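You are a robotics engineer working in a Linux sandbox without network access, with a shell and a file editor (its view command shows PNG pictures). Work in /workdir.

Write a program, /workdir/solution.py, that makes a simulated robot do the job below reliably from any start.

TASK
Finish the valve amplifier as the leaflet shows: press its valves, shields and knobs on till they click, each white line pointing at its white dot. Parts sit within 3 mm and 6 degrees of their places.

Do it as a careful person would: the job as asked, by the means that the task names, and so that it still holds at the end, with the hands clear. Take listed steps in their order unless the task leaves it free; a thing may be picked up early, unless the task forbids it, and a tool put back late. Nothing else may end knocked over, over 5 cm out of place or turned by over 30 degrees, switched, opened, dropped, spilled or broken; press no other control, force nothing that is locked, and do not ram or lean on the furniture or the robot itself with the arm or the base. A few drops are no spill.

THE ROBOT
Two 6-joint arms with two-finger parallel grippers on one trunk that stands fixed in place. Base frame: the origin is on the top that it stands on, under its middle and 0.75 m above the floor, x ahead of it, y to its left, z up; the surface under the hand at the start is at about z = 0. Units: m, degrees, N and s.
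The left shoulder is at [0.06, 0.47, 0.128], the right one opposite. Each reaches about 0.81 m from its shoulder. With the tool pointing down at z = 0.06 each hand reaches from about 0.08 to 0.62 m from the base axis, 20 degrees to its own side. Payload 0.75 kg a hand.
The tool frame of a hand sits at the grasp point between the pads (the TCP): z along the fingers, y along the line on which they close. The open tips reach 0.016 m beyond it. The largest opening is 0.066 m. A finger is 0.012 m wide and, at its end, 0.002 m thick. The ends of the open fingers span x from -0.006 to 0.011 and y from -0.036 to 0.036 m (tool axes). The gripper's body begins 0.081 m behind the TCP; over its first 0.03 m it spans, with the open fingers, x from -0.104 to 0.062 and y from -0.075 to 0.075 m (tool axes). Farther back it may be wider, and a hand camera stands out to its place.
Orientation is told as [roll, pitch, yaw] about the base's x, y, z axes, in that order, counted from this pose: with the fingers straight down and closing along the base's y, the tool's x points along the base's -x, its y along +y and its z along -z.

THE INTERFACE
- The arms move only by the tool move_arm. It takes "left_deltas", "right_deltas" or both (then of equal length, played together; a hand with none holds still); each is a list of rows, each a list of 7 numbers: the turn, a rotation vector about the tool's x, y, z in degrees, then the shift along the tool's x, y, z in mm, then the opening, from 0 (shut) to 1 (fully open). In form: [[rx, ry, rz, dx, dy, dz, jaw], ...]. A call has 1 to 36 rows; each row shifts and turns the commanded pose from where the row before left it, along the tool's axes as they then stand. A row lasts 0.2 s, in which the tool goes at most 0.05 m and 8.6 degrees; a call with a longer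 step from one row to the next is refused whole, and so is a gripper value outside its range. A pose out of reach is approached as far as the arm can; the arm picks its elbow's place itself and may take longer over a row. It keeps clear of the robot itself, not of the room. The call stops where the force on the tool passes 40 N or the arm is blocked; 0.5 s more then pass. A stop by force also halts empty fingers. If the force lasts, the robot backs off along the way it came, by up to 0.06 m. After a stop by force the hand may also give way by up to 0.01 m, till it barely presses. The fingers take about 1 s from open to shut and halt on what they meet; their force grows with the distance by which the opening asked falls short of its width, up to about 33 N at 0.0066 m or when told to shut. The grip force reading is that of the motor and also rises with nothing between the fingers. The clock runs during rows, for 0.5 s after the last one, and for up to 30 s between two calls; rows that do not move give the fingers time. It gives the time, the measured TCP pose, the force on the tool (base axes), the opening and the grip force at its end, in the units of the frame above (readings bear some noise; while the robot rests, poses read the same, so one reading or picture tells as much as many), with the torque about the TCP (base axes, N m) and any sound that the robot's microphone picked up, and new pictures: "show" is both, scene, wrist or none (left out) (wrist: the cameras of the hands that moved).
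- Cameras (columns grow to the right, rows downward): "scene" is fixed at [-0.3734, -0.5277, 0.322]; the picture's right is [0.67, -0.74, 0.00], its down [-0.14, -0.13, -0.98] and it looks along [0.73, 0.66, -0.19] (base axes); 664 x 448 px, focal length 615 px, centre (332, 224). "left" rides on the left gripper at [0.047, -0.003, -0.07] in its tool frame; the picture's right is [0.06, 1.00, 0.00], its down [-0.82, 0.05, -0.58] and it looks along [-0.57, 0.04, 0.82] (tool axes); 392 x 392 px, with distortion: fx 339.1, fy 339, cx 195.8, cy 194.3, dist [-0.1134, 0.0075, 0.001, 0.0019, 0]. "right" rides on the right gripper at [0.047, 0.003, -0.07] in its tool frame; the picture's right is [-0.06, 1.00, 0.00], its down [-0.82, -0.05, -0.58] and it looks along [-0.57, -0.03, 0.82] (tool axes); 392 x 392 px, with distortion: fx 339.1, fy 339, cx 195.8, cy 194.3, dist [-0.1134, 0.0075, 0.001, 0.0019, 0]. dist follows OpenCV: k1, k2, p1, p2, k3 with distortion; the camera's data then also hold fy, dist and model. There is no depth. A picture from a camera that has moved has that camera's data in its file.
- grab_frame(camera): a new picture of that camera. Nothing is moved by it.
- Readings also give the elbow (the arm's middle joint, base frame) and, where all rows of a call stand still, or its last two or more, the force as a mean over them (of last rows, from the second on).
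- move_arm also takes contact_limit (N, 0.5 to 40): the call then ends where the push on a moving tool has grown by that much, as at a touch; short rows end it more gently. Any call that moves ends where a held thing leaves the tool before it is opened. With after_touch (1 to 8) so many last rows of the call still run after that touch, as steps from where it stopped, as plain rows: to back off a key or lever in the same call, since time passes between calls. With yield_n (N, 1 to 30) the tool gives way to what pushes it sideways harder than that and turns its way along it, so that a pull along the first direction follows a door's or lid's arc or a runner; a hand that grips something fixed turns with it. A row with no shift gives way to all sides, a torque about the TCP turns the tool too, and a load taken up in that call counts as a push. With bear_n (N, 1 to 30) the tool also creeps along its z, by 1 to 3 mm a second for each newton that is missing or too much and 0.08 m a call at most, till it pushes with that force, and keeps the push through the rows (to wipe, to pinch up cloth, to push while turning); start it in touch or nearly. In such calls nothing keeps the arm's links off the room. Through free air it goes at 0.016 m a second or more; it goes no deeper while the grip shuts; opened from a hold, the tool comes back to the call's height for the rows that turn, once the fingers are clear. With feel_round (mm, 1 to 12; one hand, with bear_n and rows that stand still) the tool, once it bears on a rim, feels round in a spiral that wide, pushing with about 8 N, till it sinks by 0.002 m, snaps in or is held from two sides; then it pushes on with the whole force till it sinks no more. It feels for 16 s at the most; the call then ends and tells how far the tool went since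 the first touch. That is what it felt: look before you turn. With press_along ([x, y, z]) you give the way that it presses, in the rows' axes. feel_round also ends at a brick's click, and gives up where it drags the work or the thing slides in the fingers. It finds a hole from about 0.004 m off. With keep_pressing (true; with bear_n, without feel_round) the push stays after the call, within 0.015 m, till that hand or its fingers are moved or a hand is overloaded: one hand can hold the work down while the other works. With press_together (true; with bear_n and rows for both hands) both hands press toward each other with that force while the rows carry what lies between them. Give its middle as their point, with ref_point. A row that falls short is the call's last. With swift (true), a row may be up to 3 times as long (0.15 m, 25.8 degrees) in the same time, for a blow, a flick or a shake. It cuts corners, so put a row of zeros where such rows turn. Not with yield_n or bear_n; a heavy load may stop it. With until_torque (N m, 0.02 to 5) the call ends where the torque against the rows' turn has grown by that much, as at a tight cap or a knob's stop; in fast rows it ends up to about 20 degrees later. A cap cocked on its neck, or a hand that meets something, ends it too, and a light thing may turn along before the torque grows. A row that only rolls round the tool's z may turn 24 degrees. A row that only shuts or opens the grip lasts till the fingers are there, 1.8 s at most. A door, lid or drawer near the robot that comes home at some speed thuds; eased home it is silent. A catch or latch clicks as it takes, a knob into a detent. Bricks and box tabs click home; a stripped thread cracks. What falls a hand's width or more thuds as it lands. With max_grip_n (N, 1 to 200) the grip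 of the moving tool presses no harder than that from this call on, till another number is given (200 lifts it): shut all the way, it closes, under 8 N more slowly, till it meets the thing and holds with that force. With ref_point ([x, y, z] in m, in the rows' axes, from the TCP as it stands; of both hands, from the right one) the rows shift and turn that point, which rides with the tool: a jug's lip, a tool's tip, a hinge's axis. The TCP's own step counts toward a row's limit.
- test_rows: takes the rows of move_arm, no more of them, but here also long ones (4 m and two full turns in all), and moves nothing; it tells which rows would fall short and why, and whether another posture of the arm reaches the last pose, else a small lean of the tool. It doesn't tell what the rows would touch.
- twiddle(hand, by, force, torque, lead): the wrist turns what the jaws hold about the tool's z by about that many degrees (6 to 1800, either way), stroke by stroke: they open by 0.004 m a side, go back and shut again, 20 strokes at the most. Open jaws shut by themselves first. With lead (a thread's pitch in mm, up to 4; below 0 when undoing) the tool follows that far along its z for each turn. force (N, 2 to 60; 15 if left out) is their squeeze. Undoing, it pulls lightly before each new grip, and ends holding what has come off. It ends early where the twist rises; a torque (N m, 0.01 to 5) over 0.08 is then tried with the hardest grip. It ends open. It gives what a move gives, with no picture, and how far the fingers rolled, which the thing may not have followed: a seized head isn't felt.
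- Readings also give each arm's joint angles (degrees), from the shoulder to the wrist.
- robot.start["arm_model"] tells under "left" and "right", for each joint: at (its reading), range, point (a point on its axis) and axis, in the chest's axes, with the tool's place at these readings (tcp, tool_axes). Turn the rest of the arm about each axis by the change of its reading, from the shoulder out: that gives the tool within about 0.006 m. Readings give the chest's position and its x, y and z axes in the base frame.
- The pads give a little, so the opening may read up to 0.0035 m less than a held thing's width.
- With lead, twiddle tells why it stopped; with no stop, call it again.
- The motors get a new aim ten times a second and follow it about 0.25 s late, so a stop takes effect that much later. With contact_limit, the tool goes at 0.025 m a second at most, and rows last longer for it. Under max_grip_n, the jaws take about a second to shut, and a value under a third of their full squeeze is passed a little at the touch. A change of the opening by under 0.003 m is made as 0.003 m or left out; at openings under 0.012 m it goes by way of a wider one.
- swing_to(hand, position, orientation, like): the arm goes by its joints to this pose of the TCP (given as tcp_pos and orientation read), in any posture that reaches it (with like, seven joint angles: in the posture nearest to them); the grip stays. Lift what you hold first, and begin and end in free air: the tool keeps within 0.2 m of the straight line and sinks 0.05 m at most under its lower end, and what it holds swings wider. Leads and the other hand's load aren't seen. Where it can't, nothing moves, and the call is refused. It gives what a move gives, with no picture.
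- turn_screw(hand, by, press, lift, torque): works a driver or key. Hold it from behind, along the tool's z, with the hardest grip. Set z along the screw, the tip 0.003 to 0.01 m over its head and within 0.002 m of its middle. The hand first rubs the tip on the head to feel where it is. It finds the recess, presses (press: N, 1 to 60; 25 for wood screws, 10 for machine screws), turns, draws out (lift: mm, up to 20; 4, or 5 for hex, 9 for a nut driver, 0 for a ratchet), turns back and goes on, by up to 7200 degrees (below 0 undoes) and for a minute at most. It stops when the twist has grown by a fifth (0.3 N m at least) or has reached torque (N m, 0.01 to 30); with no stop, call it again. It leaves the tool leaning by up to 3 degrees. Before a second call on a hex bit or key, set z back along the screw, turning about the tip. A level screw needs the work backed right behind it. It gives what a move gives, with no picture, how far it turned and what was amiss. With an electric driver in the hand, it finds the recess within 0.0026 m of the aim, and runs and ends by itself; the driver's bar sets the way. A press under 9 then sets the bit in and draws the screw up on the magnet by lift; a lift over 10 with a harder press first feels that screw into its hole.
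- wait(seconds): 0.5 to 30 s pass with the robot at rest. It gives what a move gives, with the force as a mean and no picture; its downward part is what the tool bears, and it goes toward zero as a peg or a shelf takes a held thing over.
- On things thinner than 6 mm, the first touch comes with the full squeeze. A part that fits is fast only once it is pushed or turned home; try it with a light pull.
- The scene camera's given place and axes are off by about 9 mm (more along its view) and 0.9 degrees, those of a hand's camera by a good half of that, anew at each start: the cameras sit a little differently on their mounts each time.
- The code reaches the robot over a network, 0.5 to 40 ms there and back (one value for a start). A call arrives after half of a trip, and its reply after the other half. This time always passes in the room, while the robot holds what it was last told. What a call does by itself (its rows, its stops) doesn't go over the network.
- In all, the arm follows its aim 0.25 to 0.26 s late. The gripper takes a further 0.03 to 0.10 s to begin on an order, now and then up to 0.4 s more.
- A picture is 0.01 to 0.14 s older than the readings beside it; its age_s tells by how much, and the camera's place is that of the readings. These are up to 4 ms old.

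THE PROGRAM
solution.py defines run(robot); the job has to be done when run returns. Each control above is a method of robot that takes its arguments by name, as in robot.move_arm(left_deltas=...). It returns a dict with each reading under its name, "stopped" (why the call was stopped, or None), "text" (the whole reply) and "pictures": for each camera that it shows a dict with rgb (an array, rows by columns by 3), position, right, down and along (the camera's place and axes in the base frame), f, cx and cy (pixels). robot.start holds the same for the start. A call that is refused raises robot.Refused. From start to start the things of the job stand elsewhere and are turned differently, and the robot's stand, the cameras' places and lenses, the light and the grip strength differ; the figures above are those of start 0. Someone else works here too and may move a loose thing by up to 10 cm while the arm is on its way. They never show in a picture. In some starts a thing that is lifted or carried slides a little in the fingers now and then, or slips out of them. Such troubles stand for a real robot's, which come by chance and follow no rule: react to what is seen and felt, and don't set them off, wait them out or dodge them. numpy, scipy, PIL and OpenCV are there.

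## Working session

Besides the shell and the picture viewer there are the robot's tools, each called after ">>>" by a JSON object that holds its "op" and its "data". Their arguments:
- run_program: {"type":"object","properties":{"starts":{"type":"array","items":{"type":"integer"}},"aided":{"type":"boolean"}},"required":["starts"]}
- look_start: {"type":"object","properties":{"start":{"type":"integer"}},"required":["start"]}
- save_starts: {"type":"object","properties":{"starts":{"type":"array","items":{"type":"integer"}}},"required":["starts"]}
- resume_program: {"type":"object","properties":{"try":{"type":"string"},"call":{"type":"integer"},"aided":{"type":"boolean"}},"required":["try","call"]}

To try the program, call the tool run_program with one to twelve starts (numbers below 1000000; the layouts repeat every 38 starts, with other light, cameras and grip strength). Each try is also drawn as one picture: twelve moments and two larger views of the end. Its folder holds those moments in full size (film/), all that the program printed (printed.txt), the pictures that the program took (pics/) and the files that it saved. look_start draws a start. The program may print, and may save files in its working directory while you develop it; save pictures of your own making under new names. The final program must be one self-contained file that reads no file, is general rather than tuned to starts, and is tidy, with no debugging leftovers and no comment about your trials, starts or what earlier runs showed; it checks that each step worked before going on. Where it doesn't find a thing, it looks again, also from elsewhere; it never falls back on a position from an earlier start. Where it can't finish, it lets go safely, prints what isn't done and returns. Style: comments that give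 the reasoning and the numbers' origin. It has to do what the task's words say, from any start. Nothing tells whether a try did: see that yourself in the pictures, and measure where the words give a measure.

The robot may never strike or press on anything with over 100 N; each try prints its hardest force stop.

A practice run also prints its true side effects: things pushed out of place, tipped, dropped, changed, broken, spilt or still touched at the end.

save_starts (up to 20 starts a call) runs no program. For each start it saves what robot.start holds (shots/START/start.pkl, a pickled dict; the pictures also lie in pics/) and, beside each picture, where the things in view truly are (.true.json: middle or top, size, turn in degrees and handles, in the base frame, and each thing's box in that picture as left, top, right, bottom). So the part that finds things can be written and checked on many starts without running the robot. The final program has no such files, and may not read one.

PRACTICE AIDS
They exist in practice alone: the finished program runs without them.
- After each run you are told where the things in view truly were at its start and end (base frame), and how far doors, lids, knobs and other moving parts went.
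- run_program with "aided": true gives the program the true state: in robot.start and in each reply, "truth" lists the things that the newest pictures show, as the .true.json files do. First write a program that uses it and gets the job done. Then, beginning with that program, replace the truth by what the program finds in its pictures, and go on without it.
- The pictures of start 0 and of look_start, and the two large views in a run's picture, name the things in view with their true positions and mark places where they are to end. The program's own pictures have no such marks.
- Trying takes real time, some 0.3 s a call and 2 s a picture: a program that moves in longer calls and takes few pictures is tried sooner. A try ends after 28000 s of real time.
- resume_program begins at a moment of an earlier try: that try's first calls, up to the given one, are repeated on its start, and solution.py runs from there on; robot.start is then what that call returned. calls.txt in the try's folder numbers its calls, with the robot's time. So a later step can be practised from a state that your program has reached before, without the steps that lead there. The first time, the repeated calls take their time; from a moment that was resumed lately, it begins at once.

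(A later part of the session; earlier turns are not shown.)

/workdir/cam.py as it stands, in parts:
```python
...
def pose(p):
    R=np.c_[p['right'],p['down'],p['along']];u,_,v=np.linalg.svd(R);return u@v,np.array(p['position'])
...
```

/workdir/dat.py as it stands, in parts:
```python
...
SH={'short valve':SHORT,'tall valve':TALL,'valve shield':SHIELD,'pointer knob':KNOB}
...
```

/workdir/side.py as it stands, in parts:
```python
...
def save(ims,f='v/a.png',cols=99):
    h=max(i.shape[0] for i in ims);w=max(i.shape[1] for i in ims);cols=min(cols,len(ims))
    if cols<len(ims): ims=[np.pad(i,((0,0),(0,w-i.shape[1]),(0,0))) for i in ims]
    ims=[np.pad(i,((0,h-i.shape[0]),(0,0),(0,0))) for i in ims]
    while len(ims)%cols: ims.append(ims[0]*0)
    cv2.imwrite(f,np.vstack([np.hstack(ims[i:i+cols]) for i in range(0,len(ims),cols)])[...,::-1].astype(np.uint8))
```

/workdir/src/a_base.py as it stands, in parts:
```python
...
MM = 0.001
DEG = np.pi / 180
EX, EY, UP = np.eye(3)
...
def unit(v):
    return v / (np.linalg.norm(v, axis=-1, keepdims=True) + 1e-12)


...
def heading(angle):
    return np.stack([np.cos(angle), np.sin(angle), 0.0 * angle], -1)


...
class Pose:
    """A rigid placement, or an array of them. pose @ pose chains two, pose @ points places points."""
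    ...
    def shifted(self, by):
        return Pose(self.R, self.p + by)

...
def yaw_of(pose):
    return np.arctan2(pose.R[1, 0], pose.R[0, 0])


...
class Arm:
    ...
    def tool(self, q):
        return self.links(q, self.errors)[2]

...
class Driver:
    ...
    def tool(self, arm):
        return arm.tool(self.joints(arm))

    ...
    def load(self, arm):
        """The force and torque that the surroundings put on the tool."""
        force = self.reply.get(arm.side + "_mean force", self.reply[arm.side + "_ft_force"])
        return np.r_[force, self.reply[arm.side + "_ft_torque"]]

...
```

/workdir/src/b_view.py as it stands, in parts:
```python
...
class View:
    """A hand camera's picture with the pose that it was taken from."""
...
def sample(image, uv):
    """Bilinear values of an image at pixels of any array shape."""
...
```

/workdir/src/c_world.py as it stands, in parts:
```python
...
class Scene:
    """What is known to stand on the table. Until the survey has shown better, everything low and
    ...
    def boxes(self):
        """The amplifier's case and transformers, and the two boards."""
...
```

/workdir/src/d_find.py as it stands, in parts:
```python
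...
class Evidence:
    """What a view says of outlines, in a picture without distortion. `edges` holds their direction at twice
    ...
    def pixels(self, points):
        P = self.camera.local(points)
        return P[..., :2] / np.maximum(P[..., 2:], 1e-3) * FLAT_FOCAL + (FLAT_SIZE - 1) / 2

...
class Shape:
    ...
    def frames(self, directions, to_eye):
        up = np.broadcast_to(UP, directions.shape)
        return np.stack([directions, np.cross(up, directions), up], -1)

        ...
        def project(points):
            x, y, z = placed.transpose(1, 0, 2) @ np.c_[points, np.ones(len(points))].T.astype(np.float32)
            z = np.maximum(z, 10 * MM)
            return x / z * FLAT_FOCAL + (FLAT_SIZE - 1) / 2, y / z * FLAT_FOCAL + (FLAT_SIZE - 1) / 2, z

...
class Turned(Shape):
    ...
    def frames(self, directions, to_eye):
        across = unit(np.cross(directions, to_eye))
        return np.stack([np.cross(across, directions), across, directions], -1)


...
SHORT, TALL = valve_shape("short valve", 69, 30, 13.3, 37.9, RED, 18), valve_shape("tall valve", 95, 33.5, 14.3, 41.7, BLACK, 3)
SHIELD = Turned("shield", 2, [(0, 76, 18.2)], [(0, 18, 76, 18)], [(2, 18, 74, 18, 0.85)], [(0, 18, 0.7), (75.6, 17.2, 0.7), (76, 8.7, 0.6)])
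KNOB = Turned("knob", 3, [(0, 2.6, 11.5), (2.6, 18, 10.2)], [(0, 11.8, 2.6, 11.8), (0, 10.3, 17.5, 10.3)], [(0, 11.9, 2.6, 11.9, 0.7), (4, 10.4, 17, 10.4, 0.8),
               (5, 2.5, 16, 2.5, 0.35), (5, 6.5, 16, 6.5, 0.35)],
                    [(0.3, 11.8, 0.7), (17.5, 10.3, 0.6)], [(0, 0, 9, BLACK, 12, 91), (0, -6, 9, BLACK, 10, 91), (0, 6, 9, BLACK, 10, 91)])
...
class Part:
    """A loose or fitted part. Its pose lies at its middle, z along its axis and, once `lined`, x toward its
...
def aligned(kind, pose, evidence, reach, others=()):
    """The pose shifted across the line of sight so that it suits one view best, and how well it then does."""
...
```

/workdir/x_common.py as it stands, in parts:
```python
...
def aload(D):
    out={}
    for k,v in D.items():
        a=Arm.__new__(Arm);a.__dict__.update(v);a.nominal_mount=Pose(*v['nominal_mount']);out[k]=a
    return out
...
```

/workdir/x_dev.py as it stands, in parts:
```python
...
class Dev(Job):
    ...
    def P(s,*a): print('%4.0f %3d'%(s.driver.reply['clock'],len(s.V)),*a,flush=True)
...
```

>>> {"op": "run_program", "data": {"starts": [4,25,37], "aided": true}}

```text
start 4: the program ran to its end; ended at 1291 s after 575 calls; force stops 0; side effects: none; picture: runs/024_start4/film.png
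truly, at the start (base frame, m): valve amplifier middle [0.306, 0.058, 0.051], turned -19.0 degrees; short valve middle [0.26, 0.296, 0.045], turned -90.0 degrees; short valve middle [0.26, 0.234, 0.045], turned -90.0 degrees; tall valve middle [0.33, 0.296, 0.058], turned -90.0 degrees; tall valve middle [0.33, 0.234, 0.058], turned -90.0 degrees; valve shield middle [0.361, -0.161, 0.046], turned -94.0 degrees; valve shield middle [0.356, -0.229, 0.046], turned -94.0 degrees; pointer knob middle [0.237, -0.163, 0.017], turned 163.0 degrees; pointer knob middle [0.297, -0.191, 0.017], turned -94.0 degrees; pointer knob middle [0.205, -0.204, 0.011], turned 89.0 degrees; knob board middle [0.309, -0.192, 0.004], turned -94.0 degrees; valve board middle [0.295, 0.265, 0.012], turned -90.0 degrees; amplifier leaflet middle [0.595, 0.032, 0.133], turned -85.0 degrees; red plug middle [0.262, -0.291, 0.007], turned 90.0 degrees; red patch lead middle [0.392, -0.312, 0.003]; red plug middle [0.262, -0.333, 0.007], turned 90.0 degrees
truly, at the end (base frame, m): valve amplifier middle [0.306, 0.058, 0.051], turned -19.0 degrees; short valve middle [0.281, 0.064, 0.086], turned -27.0 degrees; short valve middle [0.234, 0.082, 0.087], turned -19.0 degrees; tall valve middle [0.33, 0.048, 0.099], turned -20.0 degrees; tall valve middle [0.376, 0.032, 0.099], turned -19.0 degrees; valve shield middle [0.234, 0.081, 0.088], turned -125.0 degrees; valve shield middle [0.281, 0.065, 0.088], turned -112.0 degrees; pointer knob middle [0.227, 0.022, 0.061], turned -18.0 degrees; pointer knob middle [0.365, -0.189, 0.017], turned -96.0 degrees; pointer knob middle [0.286, 0.002, 0.061], turned -19.0 degrees; knob board middle [0.309, -0.192, 0.004], turned -94.0 degrees; valve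 board middle [0.293, 0.265, 0.012], turned -90.0 degrees; amplifier leaflet middle [0.595, 0.032, 0.133], turned -85.0 degrees; red plug middle [0.262, -0.291, 0.007], turned 90.0 degrees; red patch lead middle [0.392, -0.312, 0.003]; red plug middle [0.262, -0.333, 0.007], turned 90.0 degrees
truly, parts that move: synthesizer tune knob turns from 0 (shut) to 270 (open) degrees: 135 at the start, 135 to 135 on the way, 135 at the end; synthesizer speed knob turns from 0 (shut) to 270 (open) degrees: 135 at the start, 135 to 135 on the way, 135 at the end; synthesizer decay knob turns from 0 (shut) to 270 (open) degrees: 135 at the start, 135 to 135 on the way, 135 at the end
 0.4 -0.5  0. ] tilt 0/0 FITTED
 976 115 examine knob [ 283. -205.   -4.] n 8 q 0.04 flip 5 None err[ 52.2 -43.2 -21.4] tilt 66/0 yaw -30.9
1006 119 examine knob [ 231. -163.   17.] n 4 q 0.24 flip 70 [ 4.    0.43 -0.01] err[ 0.8 -1.2 -0. ] tilt 0/0 yaw -0.7
1006 119 plan knob right c0.7 r5.0 h12 b11 p10 roll106 g5.0 > GOAL [221.  23.  61.] cpu 172
1014 120   pre shift [ 0.59 -0.05 -0.14] q 0.20
1026 121   held w20.2 err[ 2.2 -0.7 -0.3] tilt 0/0 yaw -1.5 
1036 122   held w20.2 err[-0.4 -0.8 -0.2] tilt 0/1 yaw -1.3 
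1036 122   amp 11 [-0.11  0.08  0.13]
1052 122    8:9.2 0:1.7 F14:12N F18:15N
1053 123   put err[ 0.8 -0.5  0. ] tilt 0/0 yaw -1.0 FITTED
1078 127 examine knob [ 199. -204.   12.] n 4 q 0.37 flip 119 None err[ 2.  -1.2  0.6] tilt 89/88
1078 127 plan knob right c12.0 r4.0 h11 b11 p-89 roll233 g5.0 > LIE [ 183. -150.   12.] cpu 187
1095 128   pre shift [-0.14 -0.07  0.07] q 0.43
1104 129   held w20.2 err[ 2.3 -1.1  0.8] tilt 89/88 
1113 130   held w20.2 err[ 0.8 -1.4  0.4] tilt 90/89 
1125 130    
1126 131   put err[ 2.4 -0.3  0.8] tilt 90/88 
1152 135 examine knob [ 182. -151.   12.] n 4 q 0.21 flip 95 None err[ 1.4 -1.3  0.7] tilt 90/88
1152 135 plan knob right c10.2 r3.9 h12 b11 p39 roll90 g5.4 > UP [454. -87.   9.] cpu 202
1168 136   pre shift [-0.12 -0.41 -0.07] q 0.27
1178 137   held w20.2 err[ 1.8 -1.9  1. ] tilt 90/89 
1189 138   held w20.2 err[1.1 1.  0.8] tilt 0/3 yaw -21.3 
1201 138    
1202 139   put err[-1.   1.6  0. ] tilt 0/0 
1229 143 examine knob [455. -87.   8.] n 4 q 0.24 flip 97 [ 4.    0.44 -0.  ] err[ 0.4  1.3 -0.9] tilt 0/0 yaw -0.2
1229 143 plan knob right c0.0 r5.0 h10 b12 p0 roll61 g5.0 > GOAL [280.   2.  61.] cpu 209
1248 144   pre shift [-0.49 -0.16  0.19] q 0.30
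1258 145   held w20.5 err[ 1.3  0.4 -0.3] tilt 1/1 yaw -0.2 
1271 146   held w20.2 err[ 0.6 -0.3 -0.4] tilt 0/0 yaw 0.0 
1271 146   amp 20 [-0.   -0.03  0.17]
1289 146    8:9.1 0:1.6 F14:12N F18:17N F22:18N
1290 147   put err[ 0.5 -0.7  0. ] tilt 0/0 yaw 0.0 FITTED
1291 147 plan knob right c34.6 r-7.1 h12 b13 p-60 roll89 g4.4 > UP [ 352. -212.   17.] cpu 217
1291 147 Traceback (most recent call last):
  File "solution.py", line 1681, in run
    try: j.work()
         ~~~~~~^^
  File "solution.py", line 1617, in work
    if self.advance(kind, index):
       ~~~~~~~~~~~~^^^^^^^^^^^^^
  File "solution.py", line 1600, in advance
    raise Setback(f"the hand can't get at a {kind.name}")
<run_path>.Setback: the hand can't get at a knob

1291 147 END fitted 8 cpu 217

start 25: the program ran to its end; ended at 672 s after 280 calls; force stops 0; side effects: none; picture: runs/024_start25/film.png
truly, at the start (base frame, m): valve amplifier middle [0.312, 0.071, 0.051], turned 1.0 degrees; short valve middle [0.261, 0.277, 0.045], turned -89.0 degrees; short valve middle [0.262, 0.215, 0.045], turned -89.0 degrees; tall valve middle [0.331, 0.278, 0.058], turned -89.0 degrees; tall valve middle [0.332, 0.216, 0.058], turned -89.0 degrees; valve shield middle [0.428, -0.122, 0.019], turned -5.0 degrees; valve shield middle [0.388, -0.246, 0.018], turned -63.0 degrees; pointer knob middle [0.223, -0.13, 0.017], turned 148.0 degrees; pointer knob middle [0.312, -0.124, 0.017], turned 8.0 degrees; pointer knob middle [0.234, -0.201, 0.017], turned -96.0 degrees; valve board middle [0.296, 0.246, 0.012], turned -89.0 degrees; knob board middle [0.293, -0.167, 0.004], turned -96.0 degrees; red plug middle [0.262, -0.291, 0.007], turned 90.0 degrees; red patch lead middle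 [0.392, -0.312, 0.003]; amplifier leaflet middle [0.58, 0.087, 0.133], turned -90.0 degrees; red plug middle [0.262, -0.333, 0.007], turned 90.0 degrees
truly, at the end (base frame, m): valve amplifier middle [0.312, 0.071, 0.051], turned 1.0 degrees; short valve middle [0.287, 0.068, 0.086], turned 2.0 degrees; short valve middle [0.237, 0.068, 0.086], turned -4.0 degrees; tall valve middle [0.338, 0.069, 0.099], turned 1.0 degrees; tall valve middle [0.387, 0.069, 0.099], turned 0.0 degrees; valve shield middle [0.428, -0.122, 0.019], turned -5.0 degrees; valve shield middle [0.388, -0.246, 0.018], turned -63.0 degrees; pointer knob middle [0.223, -0.13, 0.017], turned 148.0 degrees; pointer knob middle [0.312, -0.124, 0.017], turned 8.0 degrees; pointer knob middle [0.234, -0.201, 0.017], turned -96.0 degrees; knob board middle [0.293, -0.167, 0.004], turned -96.0 degrees; red patch lead middle [0.392, -0.312, 0.003]; amplifier leaflet middle [0.58, 0.087, 0.133], turned -90.0 degrees; red plug middle [0.262, -0.291, 0.007], turned 90.0 degrees; synthesizer tune knob middle [0.358, -0.496, 0.064], turned to 135.0 degrees (shut 0.0, open 270.0); red plug middle [0.262, -0.333, 0.007], turned 90.0 degrees
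truly, parts that move: synthesizer tune knob turns from 0 (shut) to 270 (open) degrees: 135 at the start, 135 to 135 on the way, 135 at the end; synthesizer speed knob turns from 0 (shut) to 270 (open) degrees: 135 at the start, 135 to 135 on the way, 135 at the end; synthesizer decay knob turns from 0 (shut) to 270 (open) degrees: 135 at the start, 135 to 135 on the way, 135 at the end
ITTED
 424  63 examine short valve [259. 276.  44.] n 4 q 0.29 flip 427 [ 1.    0.39 -0.  ] err[-2.2 -0.3 -1.4] tilt 0/0 yaw -1.2
 424  63 plan short valve left c0.0 r5.4 h50 b8 p0 roll180 g8.1 > GOAL [285.  67.  86.] cpu 114
 433  64   pre shift [-0.57 -0.6  -0.16] q 0.25
 446  65   held w26.2 err[-2.1 -0.  -0.8] tilt 0/0 yaw -1.2 
 454  66   held w26.2 err[-0.1 -0.4 -0.3] tilt 0/0 yaw -0.8 
 454  66   amp 4 [-0.13 -0.12  0.05]
 470  66    8:8.1 0:0.3 F14:16N F18:20N F22:21N
 471  67   put err[0.  0.6 0. ] tilt 0/0 yaw -1.0 FITTED
 495  71 examine tall valve [329. 277.  57.] n 4 q 0.29 flip 479 [ 2.    0.39 -0.01] err[-1.2  0.4 -0.9] tilt 0/0 yaw 0.2
 495  71 plan tall valve left c0.0 r5.9 h53 b9 p0 roll180 g6.4 > GOAL [336.  68.  99.] cpu 121
 506  72   pre shift [-0.58 -0.08 -0.15] q 0.24
 519  73   held w26.9 err[-2.   0.5 -0.9] tilt 0/0 yaw 0.3 
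 527  74   held w26.9 err[-0.1  0.2 -0.3] tilt 0/0 yaw 0.0 
 527  74   amp 3 [-0.33  0.11  0.19]
 545  74    8:6.9 0:0.6 F14:17N F18:19N F22:23N
 546  75   put err[0.  0.5 0. ] tilt 0/0 yaw 0.0 FITTED
 568  79 examine tall valve [330. 215.  57.] n 4 q 0.29 flip 489 [2.   0.36 0.02] err[-1.1  0.7 -0.8] tilt 0/0 yaw 1.1
 568  79 plan tall valve left c0.0 r5.2 h78 b8 p-0 roll180 g5.2 > GOAL [385.  68.  99.] cpu 128
 578  80   pre shift [-0.65 -0.07 -0.17] q 0.23
 590  81   held w26.9 err[-2.2  0.2 -1. ] tilt 0/1 yaw 1.2 
 599  82   held w26.9 err[ 0.   0.2 -0.6] tilt 0/1 yaw 1.1 
 599  82   amp 1 [-0.2   0.08  0.07]
 618  82    8:7.3 0:0.5 F14:14N F18:16N F22:22N F26:27N
 619  83   put err[0.  1.3 0. ] tilt 0/0 yaw 1.0 FITTED
 651  87 examine shield [ 425. -124.   20.] n 4 q 0.44 flip 68 None err[1.3 0.7 0.6] tilt 91/90
 651  87 plan shield left c4.7 r4.2 h60 b7 p61 roll259 g5.1 > GOAL [285.  67.  88.] cpu 136
 668  88   pre shift [ 1.12  0.46 -0.39] q 0.35
 672  88 Traceback (most recent call last):
  File "solution.py", line 1681, in run
    try: j.work()
         ~~~~~~^^
  File "solution.py", line 1617, in work
    if self.advance(kind, index):
       ~~~~~~~~~~~~^^^^^^^^^^^^^
  File "solution.py", line 1602, in advance
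    self.take(plan.part, plan.grip)
    ~~~~~~~~~^^^^^^^^^^^^^^^^^^^^^^
  File "solution.py", line 1661, in take
    s.tag='pre';super().take(part,grip)
                ~~~~~~~~~~~~^^^^^^^^^^^
  File "solution.py", line 1500, in take
    raise Setback(f"the fingers met something beside a {kind.name}")
<run_path>.Setback: the fingers met something beside a shield

 672  88 END fitted 4 cpu 136

start 37: the program ran to its end; ended at 1301 s after 567 calls; force stops 0; side effects: none; picture: runs/024_start37/film.png
truly, at the start (base frame, m): valve amplifier middle [0.337, 0.037, 0.051], turned -91.0 degrees; short valve middle [0.26, 0.296, 0.045], turned -90.0 degrees; short valve middle [0.26, 0.234, 0.045], turned -90.0 degrees; tall valve middle [0.33, 0.296, 0.058], turned -90.0 degrees; tall valve middle [0.441, 0.244, 0.015], turned -179.0 degrees; valve shield middle [0.345, -0.128, 0.046], turned -90.0 degrees; valve shield middle [0.372, -0.21, 0.027], turned 67.0 degrees; pointer knob middle [0.24, -0.122, 0.017], turned -90.0 degrees; pointer knob middle [0.26, -0.165, 0.017], turned -13.0 degrees; pointer knob middle [0.241, -0.214, 0.017], turned 92.0 degrees; valve board middle [0.295, 0.265, 0.012], turned -90.0 degrees; knob board middle [0.295, -0.162, 0.004], turned -90.0 degrees; amplifier leaflet middle [0.573, 0.076, 0.133], turned -94.0 degrees; red plug middle [0.262, -0.291, 0.007], turned 90.0 degrees; red plug middle [0.262, -0.333, 0.007], turned 90.0 degrees; red patch lead middle [0.392, -0.312, 0.003]
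truly, at the end (base frame, m): valve amplifier middle [0.337, 0.037, 0.051], turned -91.0 degrees; short valve middle [0.336, 0.112, 0.086], turned -94.0 degrees; short valve middle [0.335, 0.061, 0.086], turned -93.0 degrees; tall valve middle [0.334, 0.011, 0.099], turned -92.0 degrees; tall valve middle [0.333, -0.038, 0.099], turned -91.0 degrees; valve shield middle [0.335, 0.062, 0.089], turned -169.0 degrees; valve shield middle [0.336, 0.112, 0.088], turned -118.0 degrees; pointer knob middle [0.276, -0.024, 0.061], turned -92.0 degrees; pointer knob middle [0.278, 0.1, 0.061], turned -91.0 degrees; pointer knob middle [0.277, 0.038, 0.061], turned -92.0 degrees; synthesizer tune knob middle [0.358, -0.496, 0.064], turned to 135.0 degrees (shut 0.0, open 270.0); synthesizer speed knob middle [0.358, -0.552, 0.064], turned to 135.0 degrees (shut 0.0, open 270.0); synthesizer decay knob middle [0.358, -0.608, 0.064], turned to 135.0 degrees (shut 0.0, open 270.0); patch synthesizer middle [0.302, -0.58, 0.029], turned -90.0 degrees; orange t-shirt middle [0.384, 0.519, 0.034], its own corners (two of the hem, then the upper outer ends) [[0.464, 0.523, 0.001], [0.393, 0.511, 0.001], [0.331, 0.614, 0.001], [0.438, 0.458, 0.001]], the middle of its top edge [0.304, 0.531, 0.01], 17% lying open; green plug middle [0.262, -0.416, 0.007], turned 90.0 degrees
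truly, parts that move: synthesizer tune knob turns from 0 (shut) to 270 (open) degrees: 135 at the start, 135 to 135 on the way, 135 at the end; synthesizer speed knob turns from 0 (shut) to 270 (open) degrees: 135 at the start, 135 to 135 on the way, 135 at the end; synthesizer decay knob turns from 0 (shut) to 270 (open) degrees: 135 at the start, 135 to 135 on the way, 135 at the end
tilt 0/0 FITTED
 868 105 examine shield [ 371. -206.   26.] n 4 q 0.31 flip 106 None err[0.7 0.3 0. ] tilt 89/89
 868 105 plan shield right c6.2 r5.0 h59 b4 p-52 roll94 g5.0 > UP [172. 160.  38.] cpu 183
 889 106   pre shift [-0.07  0.22 -0.04] q 0.24
 902 107   held w35.0 err[0.7 0.1 0.7] tilt 89/90 
 914 108   held w35.0 err[0.1 0.5 0.6] tilt 0/1 
 927 108    
 927 109   put err[ 0.4 -0.2  0. ] tilt 0/0 
 964 113 examine shield [172. 160.  38.] n 4 q 0.36 flip 318 None err[ 0.2 -0.1  0.5] tilt 0/0
 964 113 plan shield left c0.1 r5.4 h47 b4 p6 roll21 g8.4 > GOAL [335. 111.  88.] cpu 192
 970 114   pre shift [0.44 0.5  0.18] q 0.24
 983 115   held w35.2 err[ 0.4 -0.5  1.1] tilt 0/0 
 990 116   held w35.2 err[ 0.5 -0.4  0.1] tilt 0/0 
 990 116   amp 17 [ 0.09  0.27 -0.5 ]
1048 116    65:63.7 55:54.9 46:46.5 38:39.6 31:34.0 28:28.9 20:20.1 11:14.3 8:14.1 8:8.8 0:1.7 F14:13N F18:19N F22:20N F26:25N
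1048 117   put err[0.3 0.  0. ] tilt 0/0 FITTED
1094 124 examine knob [ 268. -193.   17.] n 7 q 0.27 flip 207 [ 6.33  0.59 -0.  ] err[ 0.6 -0.1 -0.1] tilt 0/0 yaw -0.6
1094 124 plan knob right c1.7 r4.3 h11 b13 p12 roll102 g4.3 > GOAL [276. 100.  61.] cpu 203
1108 125   pre shift [-0.07 -0.15  0.03] q 0.27
1119 126   held w20.5 err[ 1.3 -0.3 -0.4] tilt 0/0 yaw -0.4 
1137 127   held w20.5 err[-0.3  0.1  0.6] tilt 0/0 yaw -0.1 
1137 127   amp 10 [ 0.03 -0.03 -0.23]
1153 127    8:3.3 F14:10N F18:15N F22:22N
1154 128   put err[0.1 0.  0. ] tilt 0/0 yaw 0.0 FITTED
1178 132 examine knob [ 238. -214.   17.] n 4 q 0.25 flip 59 [ 4.    0.39 -0.01] err[ 0.6  0.3 -0.1] tilt 0/0 yaw 1.2
1178 132 plan knob right c0.1 r5.4 h11 b11 p4 roll224 g5.9 > GOAL [275.  38.  61.] cpu 212
1189 133   pre shift [-0.07 -0.45  0.02] q 0.23
1199 134   held w20.9 err[0.4 0.4 0. ] tilt 0/0 yaw 1.0 
1208 135   held w20.9 err[0.9 0.5 0.4] tilt 0/0 yaw 1.1 
1208 135   amp 18 [0.22 0.04 0.05]
1225 135    8:5.9 0:1.7 F14:16N F18:19N
1226 136   put err[0. 0. 0.] tilt 0/0 yaw 1.0 FITTED
1255 140 examine knob [ 237. -121.   17.] n 4 q 0.26 flip 101 [4.   0.51 0.01] err[ 0.6  0.6 -0.2] tilt 0/0 yaw 0.9
1255 140 plan knob right c0.0 r5.9 h12 b10 p-0 roll222 g5.9 > GOAL [273. -24.  61.] cpu 220
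1264 141   pre shift [0.41 0.16 0.18] q 0.29
1274 142   held w20.7 err[ 0.8 -0.3 -0.3] tilt 0/0 yaw 0.9 
1279 143   held w20.7 err[1.1 0.3 0.1] tilt 0/0 yaw 1.1 
1279 143   amp 11 [0.23 0.3  0.21]
1294 143    8:6.7 0:1.7 F14:15N
1295 144   put err[-0.1  0.1  0. ] tilt 0/0 yaw 1.0 FITTED
1301 144 END fitted 9 cpu 221
```

```bash
cd /workdir; head -22 runs/024_start4/printed.txt; head -12 runs/024_start25/printed.txt; head -3 runs/024_start37/printed.txt;  sed -n 2,200p runs/024_start37/printed.txt | grep -v -e "amp " -e pre | head -44
```

```text
 167  19 cal [0.3  0.06 0.  ] cpu 19
 326  51 survey tal0 sho2 sho1 tal0 shi0 shi1 kno2 kno5 kno89 cpu 104
 381  55 examine short valve [254. 235.  43.] n 4 q 0.29 flip 327 [1.   0.37 0.  ] err[-0.4 -0.3 -1.5] tilt 0/0 yaw 3.7
 381  55 plan short valve left c0.0 r8.3 h40 b2 p4 roll174 g8.3 > GOAL [228.  82.  86.] cpu 109
 390  56   pre shift [ 0.07 -0.15  0.02] q 0.25
 403  57   held w27.8 err[-0.4 -1.1 -0.5] tilt 0/0 yaw 3.5 
 411  58   held w27.8 err[ 0.  -0.3 -0.6] tilt 0/0 yaw 3.8 
 411  58   amp 2 [ 0.09  0.15 -0.11]
 428  58    8:7.9 0:-0.1 F14:12N F18:18N F22:23N
 429  59   put err[ 0.4 -0.5  0. ] tilt 0/0 yaw 3.0 FITTED
 451  63 examine short valve [254. 297.  43.] n 4 q 0.31 flip 356 [ 1.    0.38 -0.  ] err[-0.6 -0.1 -1.7] tilt 0/0 yaw 2.2
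 451  63 plan short valve left c0.0 r5.4 h47 b7 p0 roll180 g5.5 > GOAL [275.  65.  86.] cpu 116
 462  64   pre shift [-0.07 -1.12 -0.07] q 0.24
 471  65   held w26.2 err[-1.1 -0.8 -1.4] tilt 0/0 yaw 2.3 
 478  66   held w26.2 err[ 0.1 -0.6 -1.5] tilt 0/1 yaw 2.9 
 478  66   amp 4 [ 0.01  0.33 -0.16]
 498  66    8:10.6 2:3.5 F14:6N F18:16N F22:18N F26:23N F30:29N
 499  67   put err[-0.3 -0.8  0. ] tilt 0/0 yaw 8.0 FITTED
 525  71 examine tall valve [323. 297.  57.] n 4 q 0.30 flip 522 [2.   0.36 0.01] err[-0.  -0.1 -1. ] tilt 0/0 yaw 0.6
 525  71 plan tall valve left c0.0 r5.1 h57 b2 p0 roll180 g7.4 > GOAL [323.  48.  99.] cpu 124
 535  72   pre shift [-0.22 -0.97 -0.09] q 0.22
 548  73   held w26.9 err[-0.7 -0.8  0.2] tilt 0/0 yaw 0.5 
 148  19 cal [0.31 0.07 0.  ] cpu 18
 298  51 survey sho1 tal0 tal1 sho1 shi91 shi90 kno3 kno3 kno3 cpu 100
 348  55 examine short valve [260. 214.  43.] n 4 q 0.25 flip 226 [1.   0.36 0.  ] err[-1.7 -0.2 -1.8] tilt 0/0 yaw 5.5
 348  55 plan short valve left c0.1 r7.2 h37 b4 p6 roll165 g7.2 > GOAL [235.  67.  86.] cpu 106
 359  56   pre shift [-0.66 -0.83 -0.1 ] q 0.23
 372  57   held w28.2 err[-2.4  0.4 -1.8] tilt 0/0 yaw 6.2 
 381  58   held w28.2 err[-0.9 -0.7 -0.9] tilt 0/0 yaw 5.8 
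 381  58   amp 2 [-0.07 -0.02 -0.19]
 400  58    8:7.9 0:0.1 F14:14N F18:18N F22:23N F26:23N
 401  59   put err[ 0.  -0.3  0. ] tilt 0/0 yaw 5.0 FITTED
 424  63 examine short valve [259. 276.  44.] n 4 q 0.29 flip 427 [ 1.    0.39 -0.  ] err[-2.2 -0.3 -1.4] tilt 0/0 yaw -1.2
 424  63 plan short valve left c0.0 r5.4 h50 b8 p0 roll180 g8.1 > GOAL [285.  67.  86.] cpu 114
 176  19 cal [0.33 0.04 0.  ] cpu 18
 334  51 survey tal0 sho0 sho0 tal90 shi0 shi91 kno2 kno4 kno1 cpu 112
 410  57 examine short valve [260. 296.  44.] n 6 q 0.33 flip 750 [2.   0.16 0.02] err[-0.2  0.2 -1.2] tilt 0/0 yaw 2.5
 334  51 survey tal0 sho0 sho0 tal90 shi0 shi91 kno2 kno4 kno1 cpu 112
 410  57 examine short valve [260. 296.  44.] n 6 q 0.33 flip 750 [2.   0.16 0.02] err[-0.2  0.2 -1.2] tilt 0/0 yaw 2.5
 410  57 plan short valve left c0.0 r7.7 h41 b2 p-0 roll180 g7.7 > GOAL [335. 111.  86.] cpu 121
 430  59   held w27.9 err[-0.6  0.4 -0.9] tilt 0/0 yaw 2.6 
 435  60   held w27.9 err[-0.8 -0.1 -1.5] tilt 0/0 yaw 2.1 
 454  60    8:7.2 0:-0.5 F14:14N F18:19N F22:22N F26:29N
 455  61   put err[0.3 0.  0. ] tilt 0/0 yaw 3.0 FITTED
 480  65 examine short valve [259. 234.  44.] n 4 q 0.30 flip 460 [ 1.    0.38 -0.  ] err[-0.4  0.4 -1.1] tilt 0/0 yaw 2.3
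 480  65 plan short valve left c0.0 r5.5 h47 b8 p0 roll181 g5.7 > GOAL [333.  61.  86.] cpu 128
 498  67   held w26.2 err[ 3.1 -0.   0.8] tilt 0/0 yaw 2.2 
 505  68   held w26.2 err[2.7 0.8 0.6] tilt 0/0 yaw 2.1 
 534  68    8:12.7 7:8.0 0:1.3 F14:14N F18:16N F22:22N F26:25N
 535  69   put err[0.4 0.  0. ] tilt 0/0 yaw 2.0 FITTED
 558  73 examine tall valve [329. 296.  57.] n 4 q 0.32 flip 480 [ 1.    0.39 -0.01] err[-0.   0.3 -1.1] tilt 0/0 yaw 0.5
 558  73 plan tall valve left c0.0 r5.2 h50 b5 p0 roll180 g6.1 > GOAL [332.  10.  99.] cpu 136
 576  75   held w26.8 err[-0.2  0.  -0.8] tilt 0/0 yaw 0.6 
 584  76   held w26.8 err[-0.1  0.4  0. ] tilt 0/0 yaw 0.9 
 603  76    8:9.1 0:2.5 F14:16N F18:20N F22:23N
 604  77   put err[0.5 0.  0. ] tilt 0/0 yaw 1.0 FITTED
 630  81 examine tall valve [440. 243.  15.] n 4 q 0.24 flip 388 None err[ 0.1  0.1 -0.4] tilt 90/90
 630  81 plan tall valve left c7.0 r4.2 h53 b8 p59 roll90 g7.2 > UP [329. 296.  57.] cpu 148
 658  83   held w26.8 err[-0.3  0.1  0.1] tilt 91/91 
 668  84   held w26.8 err[ 0.6  0.5 -0.2] tilt 0/0 yaw -135.6 
 682  84    8:7.4 0:-0.2
 682  85   put err[-0.7  0.3 -0.5] tilt 0/0 
 705  89 examine tall valve [329. 295.  57.] n 4 q 0.30 flip 475 [2.   0.51 0.01] err[-0.4 -0.2 -1.1] tilt 0/0 yaw -0.2
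 705  89 plan tall valve left c0.2 r4.8 h79 b7 p-9 roll146 g5.3 > GOAL [331. -39.  99.] cpu 154
 724  91   held w26.6 err[-0.3  0.3 -0.8] tilt 0/0 yaw -0.1 
 736  92   held w26.6 err[ 0.9 -0.2 -0.7] tilt 1/1 yaw -0.0 
 754  92    8:3.8 F14:14N F18:19N F22:24N
 755  93   put err[0.7 0.  0. ] tilt 0/0 yaw 0.0 FITTED
 787  97 examine shield [ 343. -128.   46.] n 4 q 0.32 flip 241 None err[1.1 0.6 0.1] tilt 0/0
 787  97 plan shield right c0.4 r5.5 h50 b0 p16 roll-7 g5.5 > GOAL [333.  61.  88.] cpu 166
 808  99   held w35.6 err[1.7 0.8 0.1] tilt 1/1 
 819 100   held w35.6 err[ 0.3 -0.2  0.5] tilt 0/0 
 844 100    65:56.9 48:43.8 35:31.6 23:18.8 10:7.3 0:1.8 F14:13N F18:16N F22:19N F26:21N
 845 101   put err[ 0.4  0.  -1. ] tilt 0/0 FITTED
 868 105 examine shield [ 371. -206.   26.] n 4 q 0.31 flip 106 None err[0.7 0.3 0. ] tilt 89/89
 868 105 plan shield right c6.2 r5.0 h59 b4 p-52 roll94 g5.0 > UP [172. 160.  38.] cpu 183
 902 107   held w35.0 err[0.7 0.1 0.7] tilt 89/90 
 914 108   held w35.0 err[0.1 0.5 0.6] tilt 0/1 
 927 108    
 927 109   put err[ 0.4 -0.2  0. ] tilt 0/0 
 964 113 examine shield [172. 160.  38.] n 4 q 0.36 flip 318 None err[ 0.2 -0.1  0.5] tilt 0/0
```

```bash
cd /workdir; cat > lg.py <<'E'
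exec(open('dat.py').read())
KN={k.name:k for k in SH.values()}
def logs(run): return {int(f.split('start')[1].split('/')[0]):f for f in sorted(glob.glob('runs/%03d_start*/log.pkl'%run))}
def log(f):
    D=pickle.load(open(f,'rb'));arms=aload(D['arms']);sc=Scene(arms.values());P=lambda x:x and Pose(*x)
    sc.amp=P(D['amp']);sc.valve_board,sc.knob_board,sc.leaflet=map(P,D['flats']);sc.clutter=[];G=P(D['G']);V=[]
    for n,d in enumerate(D['V']):
        v=View(arms[d['side']],d['q'],dict(d['pic'],rgb=cv2.imdecode(d['pic']['jpg'],1)),d['width']);v.n=n+1;v.tag=d['tag'];v.kind=KN.get(d['part']);v.held=P(d['held']);v.truth=d['truth'];v.G=G
        v.parts=[]
        for k,R,p in d['parts']: q=Part(KN[k],p,R[:,2]);q.pose=Pose(R,p);v.parts.append(q)
        V.append(v)
    return arms,sc,V
def draw(v,kind,pose,sc=1):
    im=cv2.resize(np.clip(255*(v.rgb/255)**.7,0,255).astype(np.uint8),None,fx=sc,fy=sc,interpolation=cv2.INTER_CUBIC);eye=unit(v.camera.p-pose.p);F=kind.frames(pose.R[None,:,2],eye[None])[0]
    k=int(round(np.arcsin(np.clip(F[:,2]@eye,-1,1))/(5*DEG)))+18;uv=(v.project(kind.lines.mean(1)@F.T+pose.p)+.5)*sc-.5
    for w,l in zip(kind.weights[k],uv):
        if w: cv2.circle(im,tuple((l*16).astype(int)),20,(0,255,0),-1,cv2.LINE_AA,4)
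    if kind is not SHIELD:
        for l in (v.project(pose@kind.stripe[:,0])+.5)*sc-.5: cv2.circle(im,tuple((l*16).astype(int)),20,(0,120,255),-1,cv2.LINE_AA,4)
    cv2.putText(im,str(v.n),(4,14),0,.5,(255,255,0),1);return im
def tr(v,kind,pose):
    T=[t for t in v.truth if SH[t['name']] is kind]
    if not T: return None
    t=min(T,key=lambda t:np.linalg.norm(v.G@np.array(t['centre'])-pose.p));return v.G@np.array(t['centre']),t['tilt'],yaw_of(v.G)+(t['yaw']-(135 if kind is KNOB else 90))*DEG
E
cat > t9.py <<'E'
exec(open('lg.py').read())
F=logs(24);ims=[]
for s,ns in((4,(58,66,74,130,138,146)),(37,(83,84,100,107,108,127))):
    arms,sc,V=log(F[s])
    for n in ns: v=V[n-1];ims.append(draw(v,v.kind,v.tool@v.held))
save(ims,cols=4)
E
python3 t9.py
```

```text
(no output)
```

View /workdir/v/a.png

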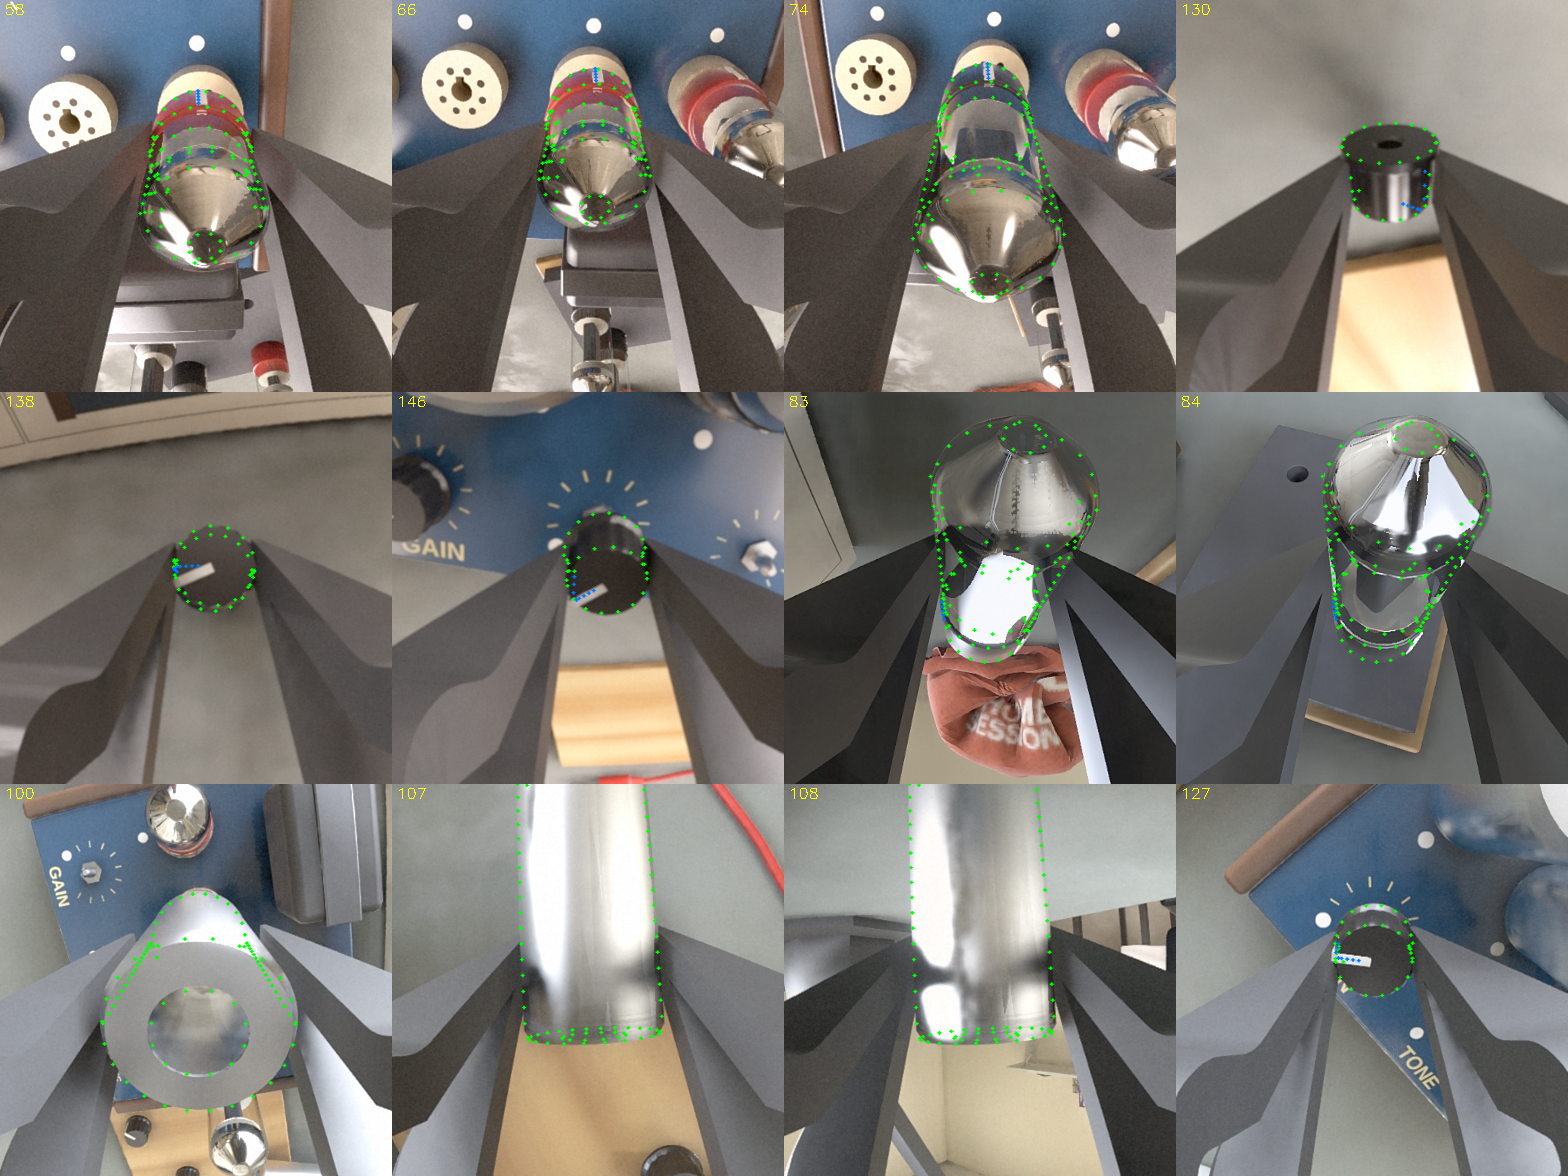

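```bash
cd /workdir; cat > t10.py <<'E'
exec(open('lg.py').read())
F=logs(24);ims=[]
def zoom(v,kind,pose,half=45,sc=4):
    im=draw(v,kind,pose,sc);c=(v.project(pose.p)*sc).astype(int);h=half*sc
    return np.pad(im,((h,h),(h,h),(0,0)))[c[1]:c[1]+2*h,c[0]:c[0]+2*h]
for s,ns in((25,(52,53,54,55)),(4,(52,53,54,55))):
    arms,sc,V=log(F[s])
    part=min(V[ns[-1]].parts,key=lambda p:np.linalg.norm(p.pose.p-V[ns[-1]].tool.p)+(p.kind is not SHORT))
    for n in ns:
        v=V[n-1];e=Evidence(v,sc.boxes());a,q=aligned(SHORT,part.pose,e,1.5*MM,[p for p in V[ns[-1]].parts if p is not part]);print(s,n,(a.p-part.pose.p)/MM,q)
        ims.append(zoom(v,SHORT,a,60,3))
save(ims,cols=4)
E
python3 t10.py
```

```text
25 52 [-0.0694 -0.3115  0.272 ] 0.2970038277662025
25 53 [ 0.1309  0.2348 -0.0293] 0.2437097858248685
25 54 [-0.1875 -0.099  -0.0535] 0.2197223346144507
25 55 [-0.3103 -0.4286 -0.0641] 0.22592211060716724
4 52 [-0.1488  0.0772 -0.092 ] 0.25837464778452884
4 53 [ 0.2624 -0.0912 -0.0663] 0.337850582231774
4 54 [-0.2009  0.4716  0.0947] 0.24954116426834969
4 55 [-0.1799 -0.1469  0.0609] 0.30417565262790147
```

View /workdir/v/a.png

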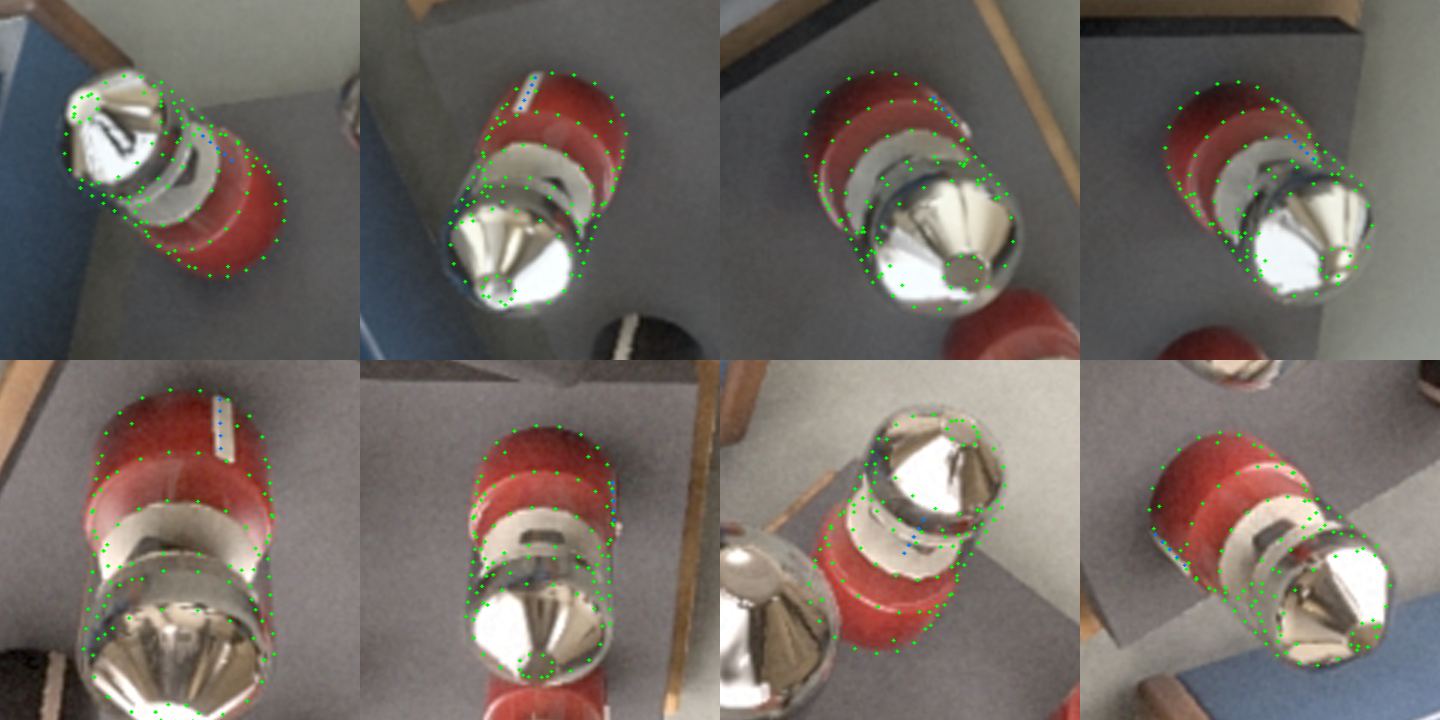

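```bash
cd /workdir; cat > t11.py <<'E'
exec(open('lg.py').read())
F=logs(24);D={k:[] for k in SH.values()}
for s in F:
    arms,sc,V=log(F[s])
    for v in V:
        if v.tag=='examine':
            nxt=next((w for w in V[v.n:] if w.tag!='examine'),None)
            if nxt is None: continue
            part=min(nxt.parts,key=lambda p:np.linalg.norm(v.project(p.pose.p)-196));t=tr(v,part.kind,part.pose)
            if t is None or t[1]>2 or np.linalg.norm(t[0]-part.pose.p)>4*MM: continue
            e=Evidence(v,sc.boxes());a,q=aligned(part.kind,part.pose,e,1.5*MM,[p for p in nxt.parts if p is not part])
            dz={SHORT:44.5,TALL:57.5}.get(part.kind,t[0][2]/MM)*MM-part.pose.p[2]
            D[part.kind].append((e,a.shifted(UP*dz),dz))
ims=[]
for k,L in D.items():
    print(k.name,len(L),np.mean([l[2] for l in L])/MM)
    hs=np.arange(k.length/MM+3,-2,-.25);rs=np.arange(0,22,.25);S=np.zeros((len(hs),len(rs)));N=S+1e-9
    for e,p,_ in L:
        R=k.frames(UP[None],unit(e.camera.p-p.p)[None])[0]
        for an in np.arange(0,360,10)*DEG:
            pts=p.p+(hs[:,None,None]*MM-k.length/2)*UP+rs[None,:,None]*MM*(R@heading(an));u=e.pixels(pts);d=unit(e.pixels(pts+R@heading(an+np.pi/2)*1e-4)-u);f=sample(e.edges,u)
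            w=1.0*(np.cos(an)>0.1) if True else 1
            w=np.where(hs[:,None]>k.length/MM-10,1,w)
            S+=w*(f[...,0]*(d[...,1]**2-d[...,0]**2)-2*f[...,1]*d[...,0]*d[...,1]);N+=w
    S/=N;im=np.repeat(np.clip(S*300,0,255).astype(np.uint8)[...,None],3,-1);im=cv2.resize(im,None,fx=2,fy=2)
    from scipy.ndimage import maximum_filter
    for i,j in zip(*np.nonzero((S==maximum_filter(S,9))&(S>.3))): print('   h %.2f r %.2f s %.2f'%(hs[i],rs[j],S[i,j]),end=';')
    print();ims.append(im)
save(ims)
E
python3 t11.py
```

```text
short valve 27 -0.6247455850692596
   h 69.00 r 3.75 s 0.35;   h 57.75 r 11.50 s 0.54;   h 52.75 r 12.50 s 0.56;   h 47.25 r 10.75 s 0.45;   h 38.75 r 7.50 s 0.37;   h 38.00 r 12.00 s 0.93;   h 30.00 r 15.00 s 0.75;   h 14.00 r 14.75 s 0.78;
tall valve 24 0.41322973935848867
   h 94.75 r 4.00 s 0.41;   h 83.25 r 12.25 s 0.51;   h 78.50 r 12.75 s 0.65;   h 73.75 r 12.00 s 0.74;   h 43.75 r 8.00 s 0.50;   h 42.00 r 3.50 s 0.36;   h 41.50 r 12.25 s 1.06;   h 32.75 r 14.25 s 0.74;   h 13.50 r 14.50 s 0.85;
shield 19 -0.37805279129132785
   h 79.00 r 12.50 s 0.36;   h 76.25 r 8.75 s 1.01;   h 76.25 r 16.50 s 0.80;   h 72.50 r 13.00 s 0.31;   h 0.75 r 18.25 s 0.56;   h 0.50 r 21.50 s 0.32;   h -1.75 r 20.75 s 0.33;
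knob 23 0.2517472131296318
   h 18.00 r 10.00 s 0.62;   h 0.25 r 12.00 s 0.88;
```

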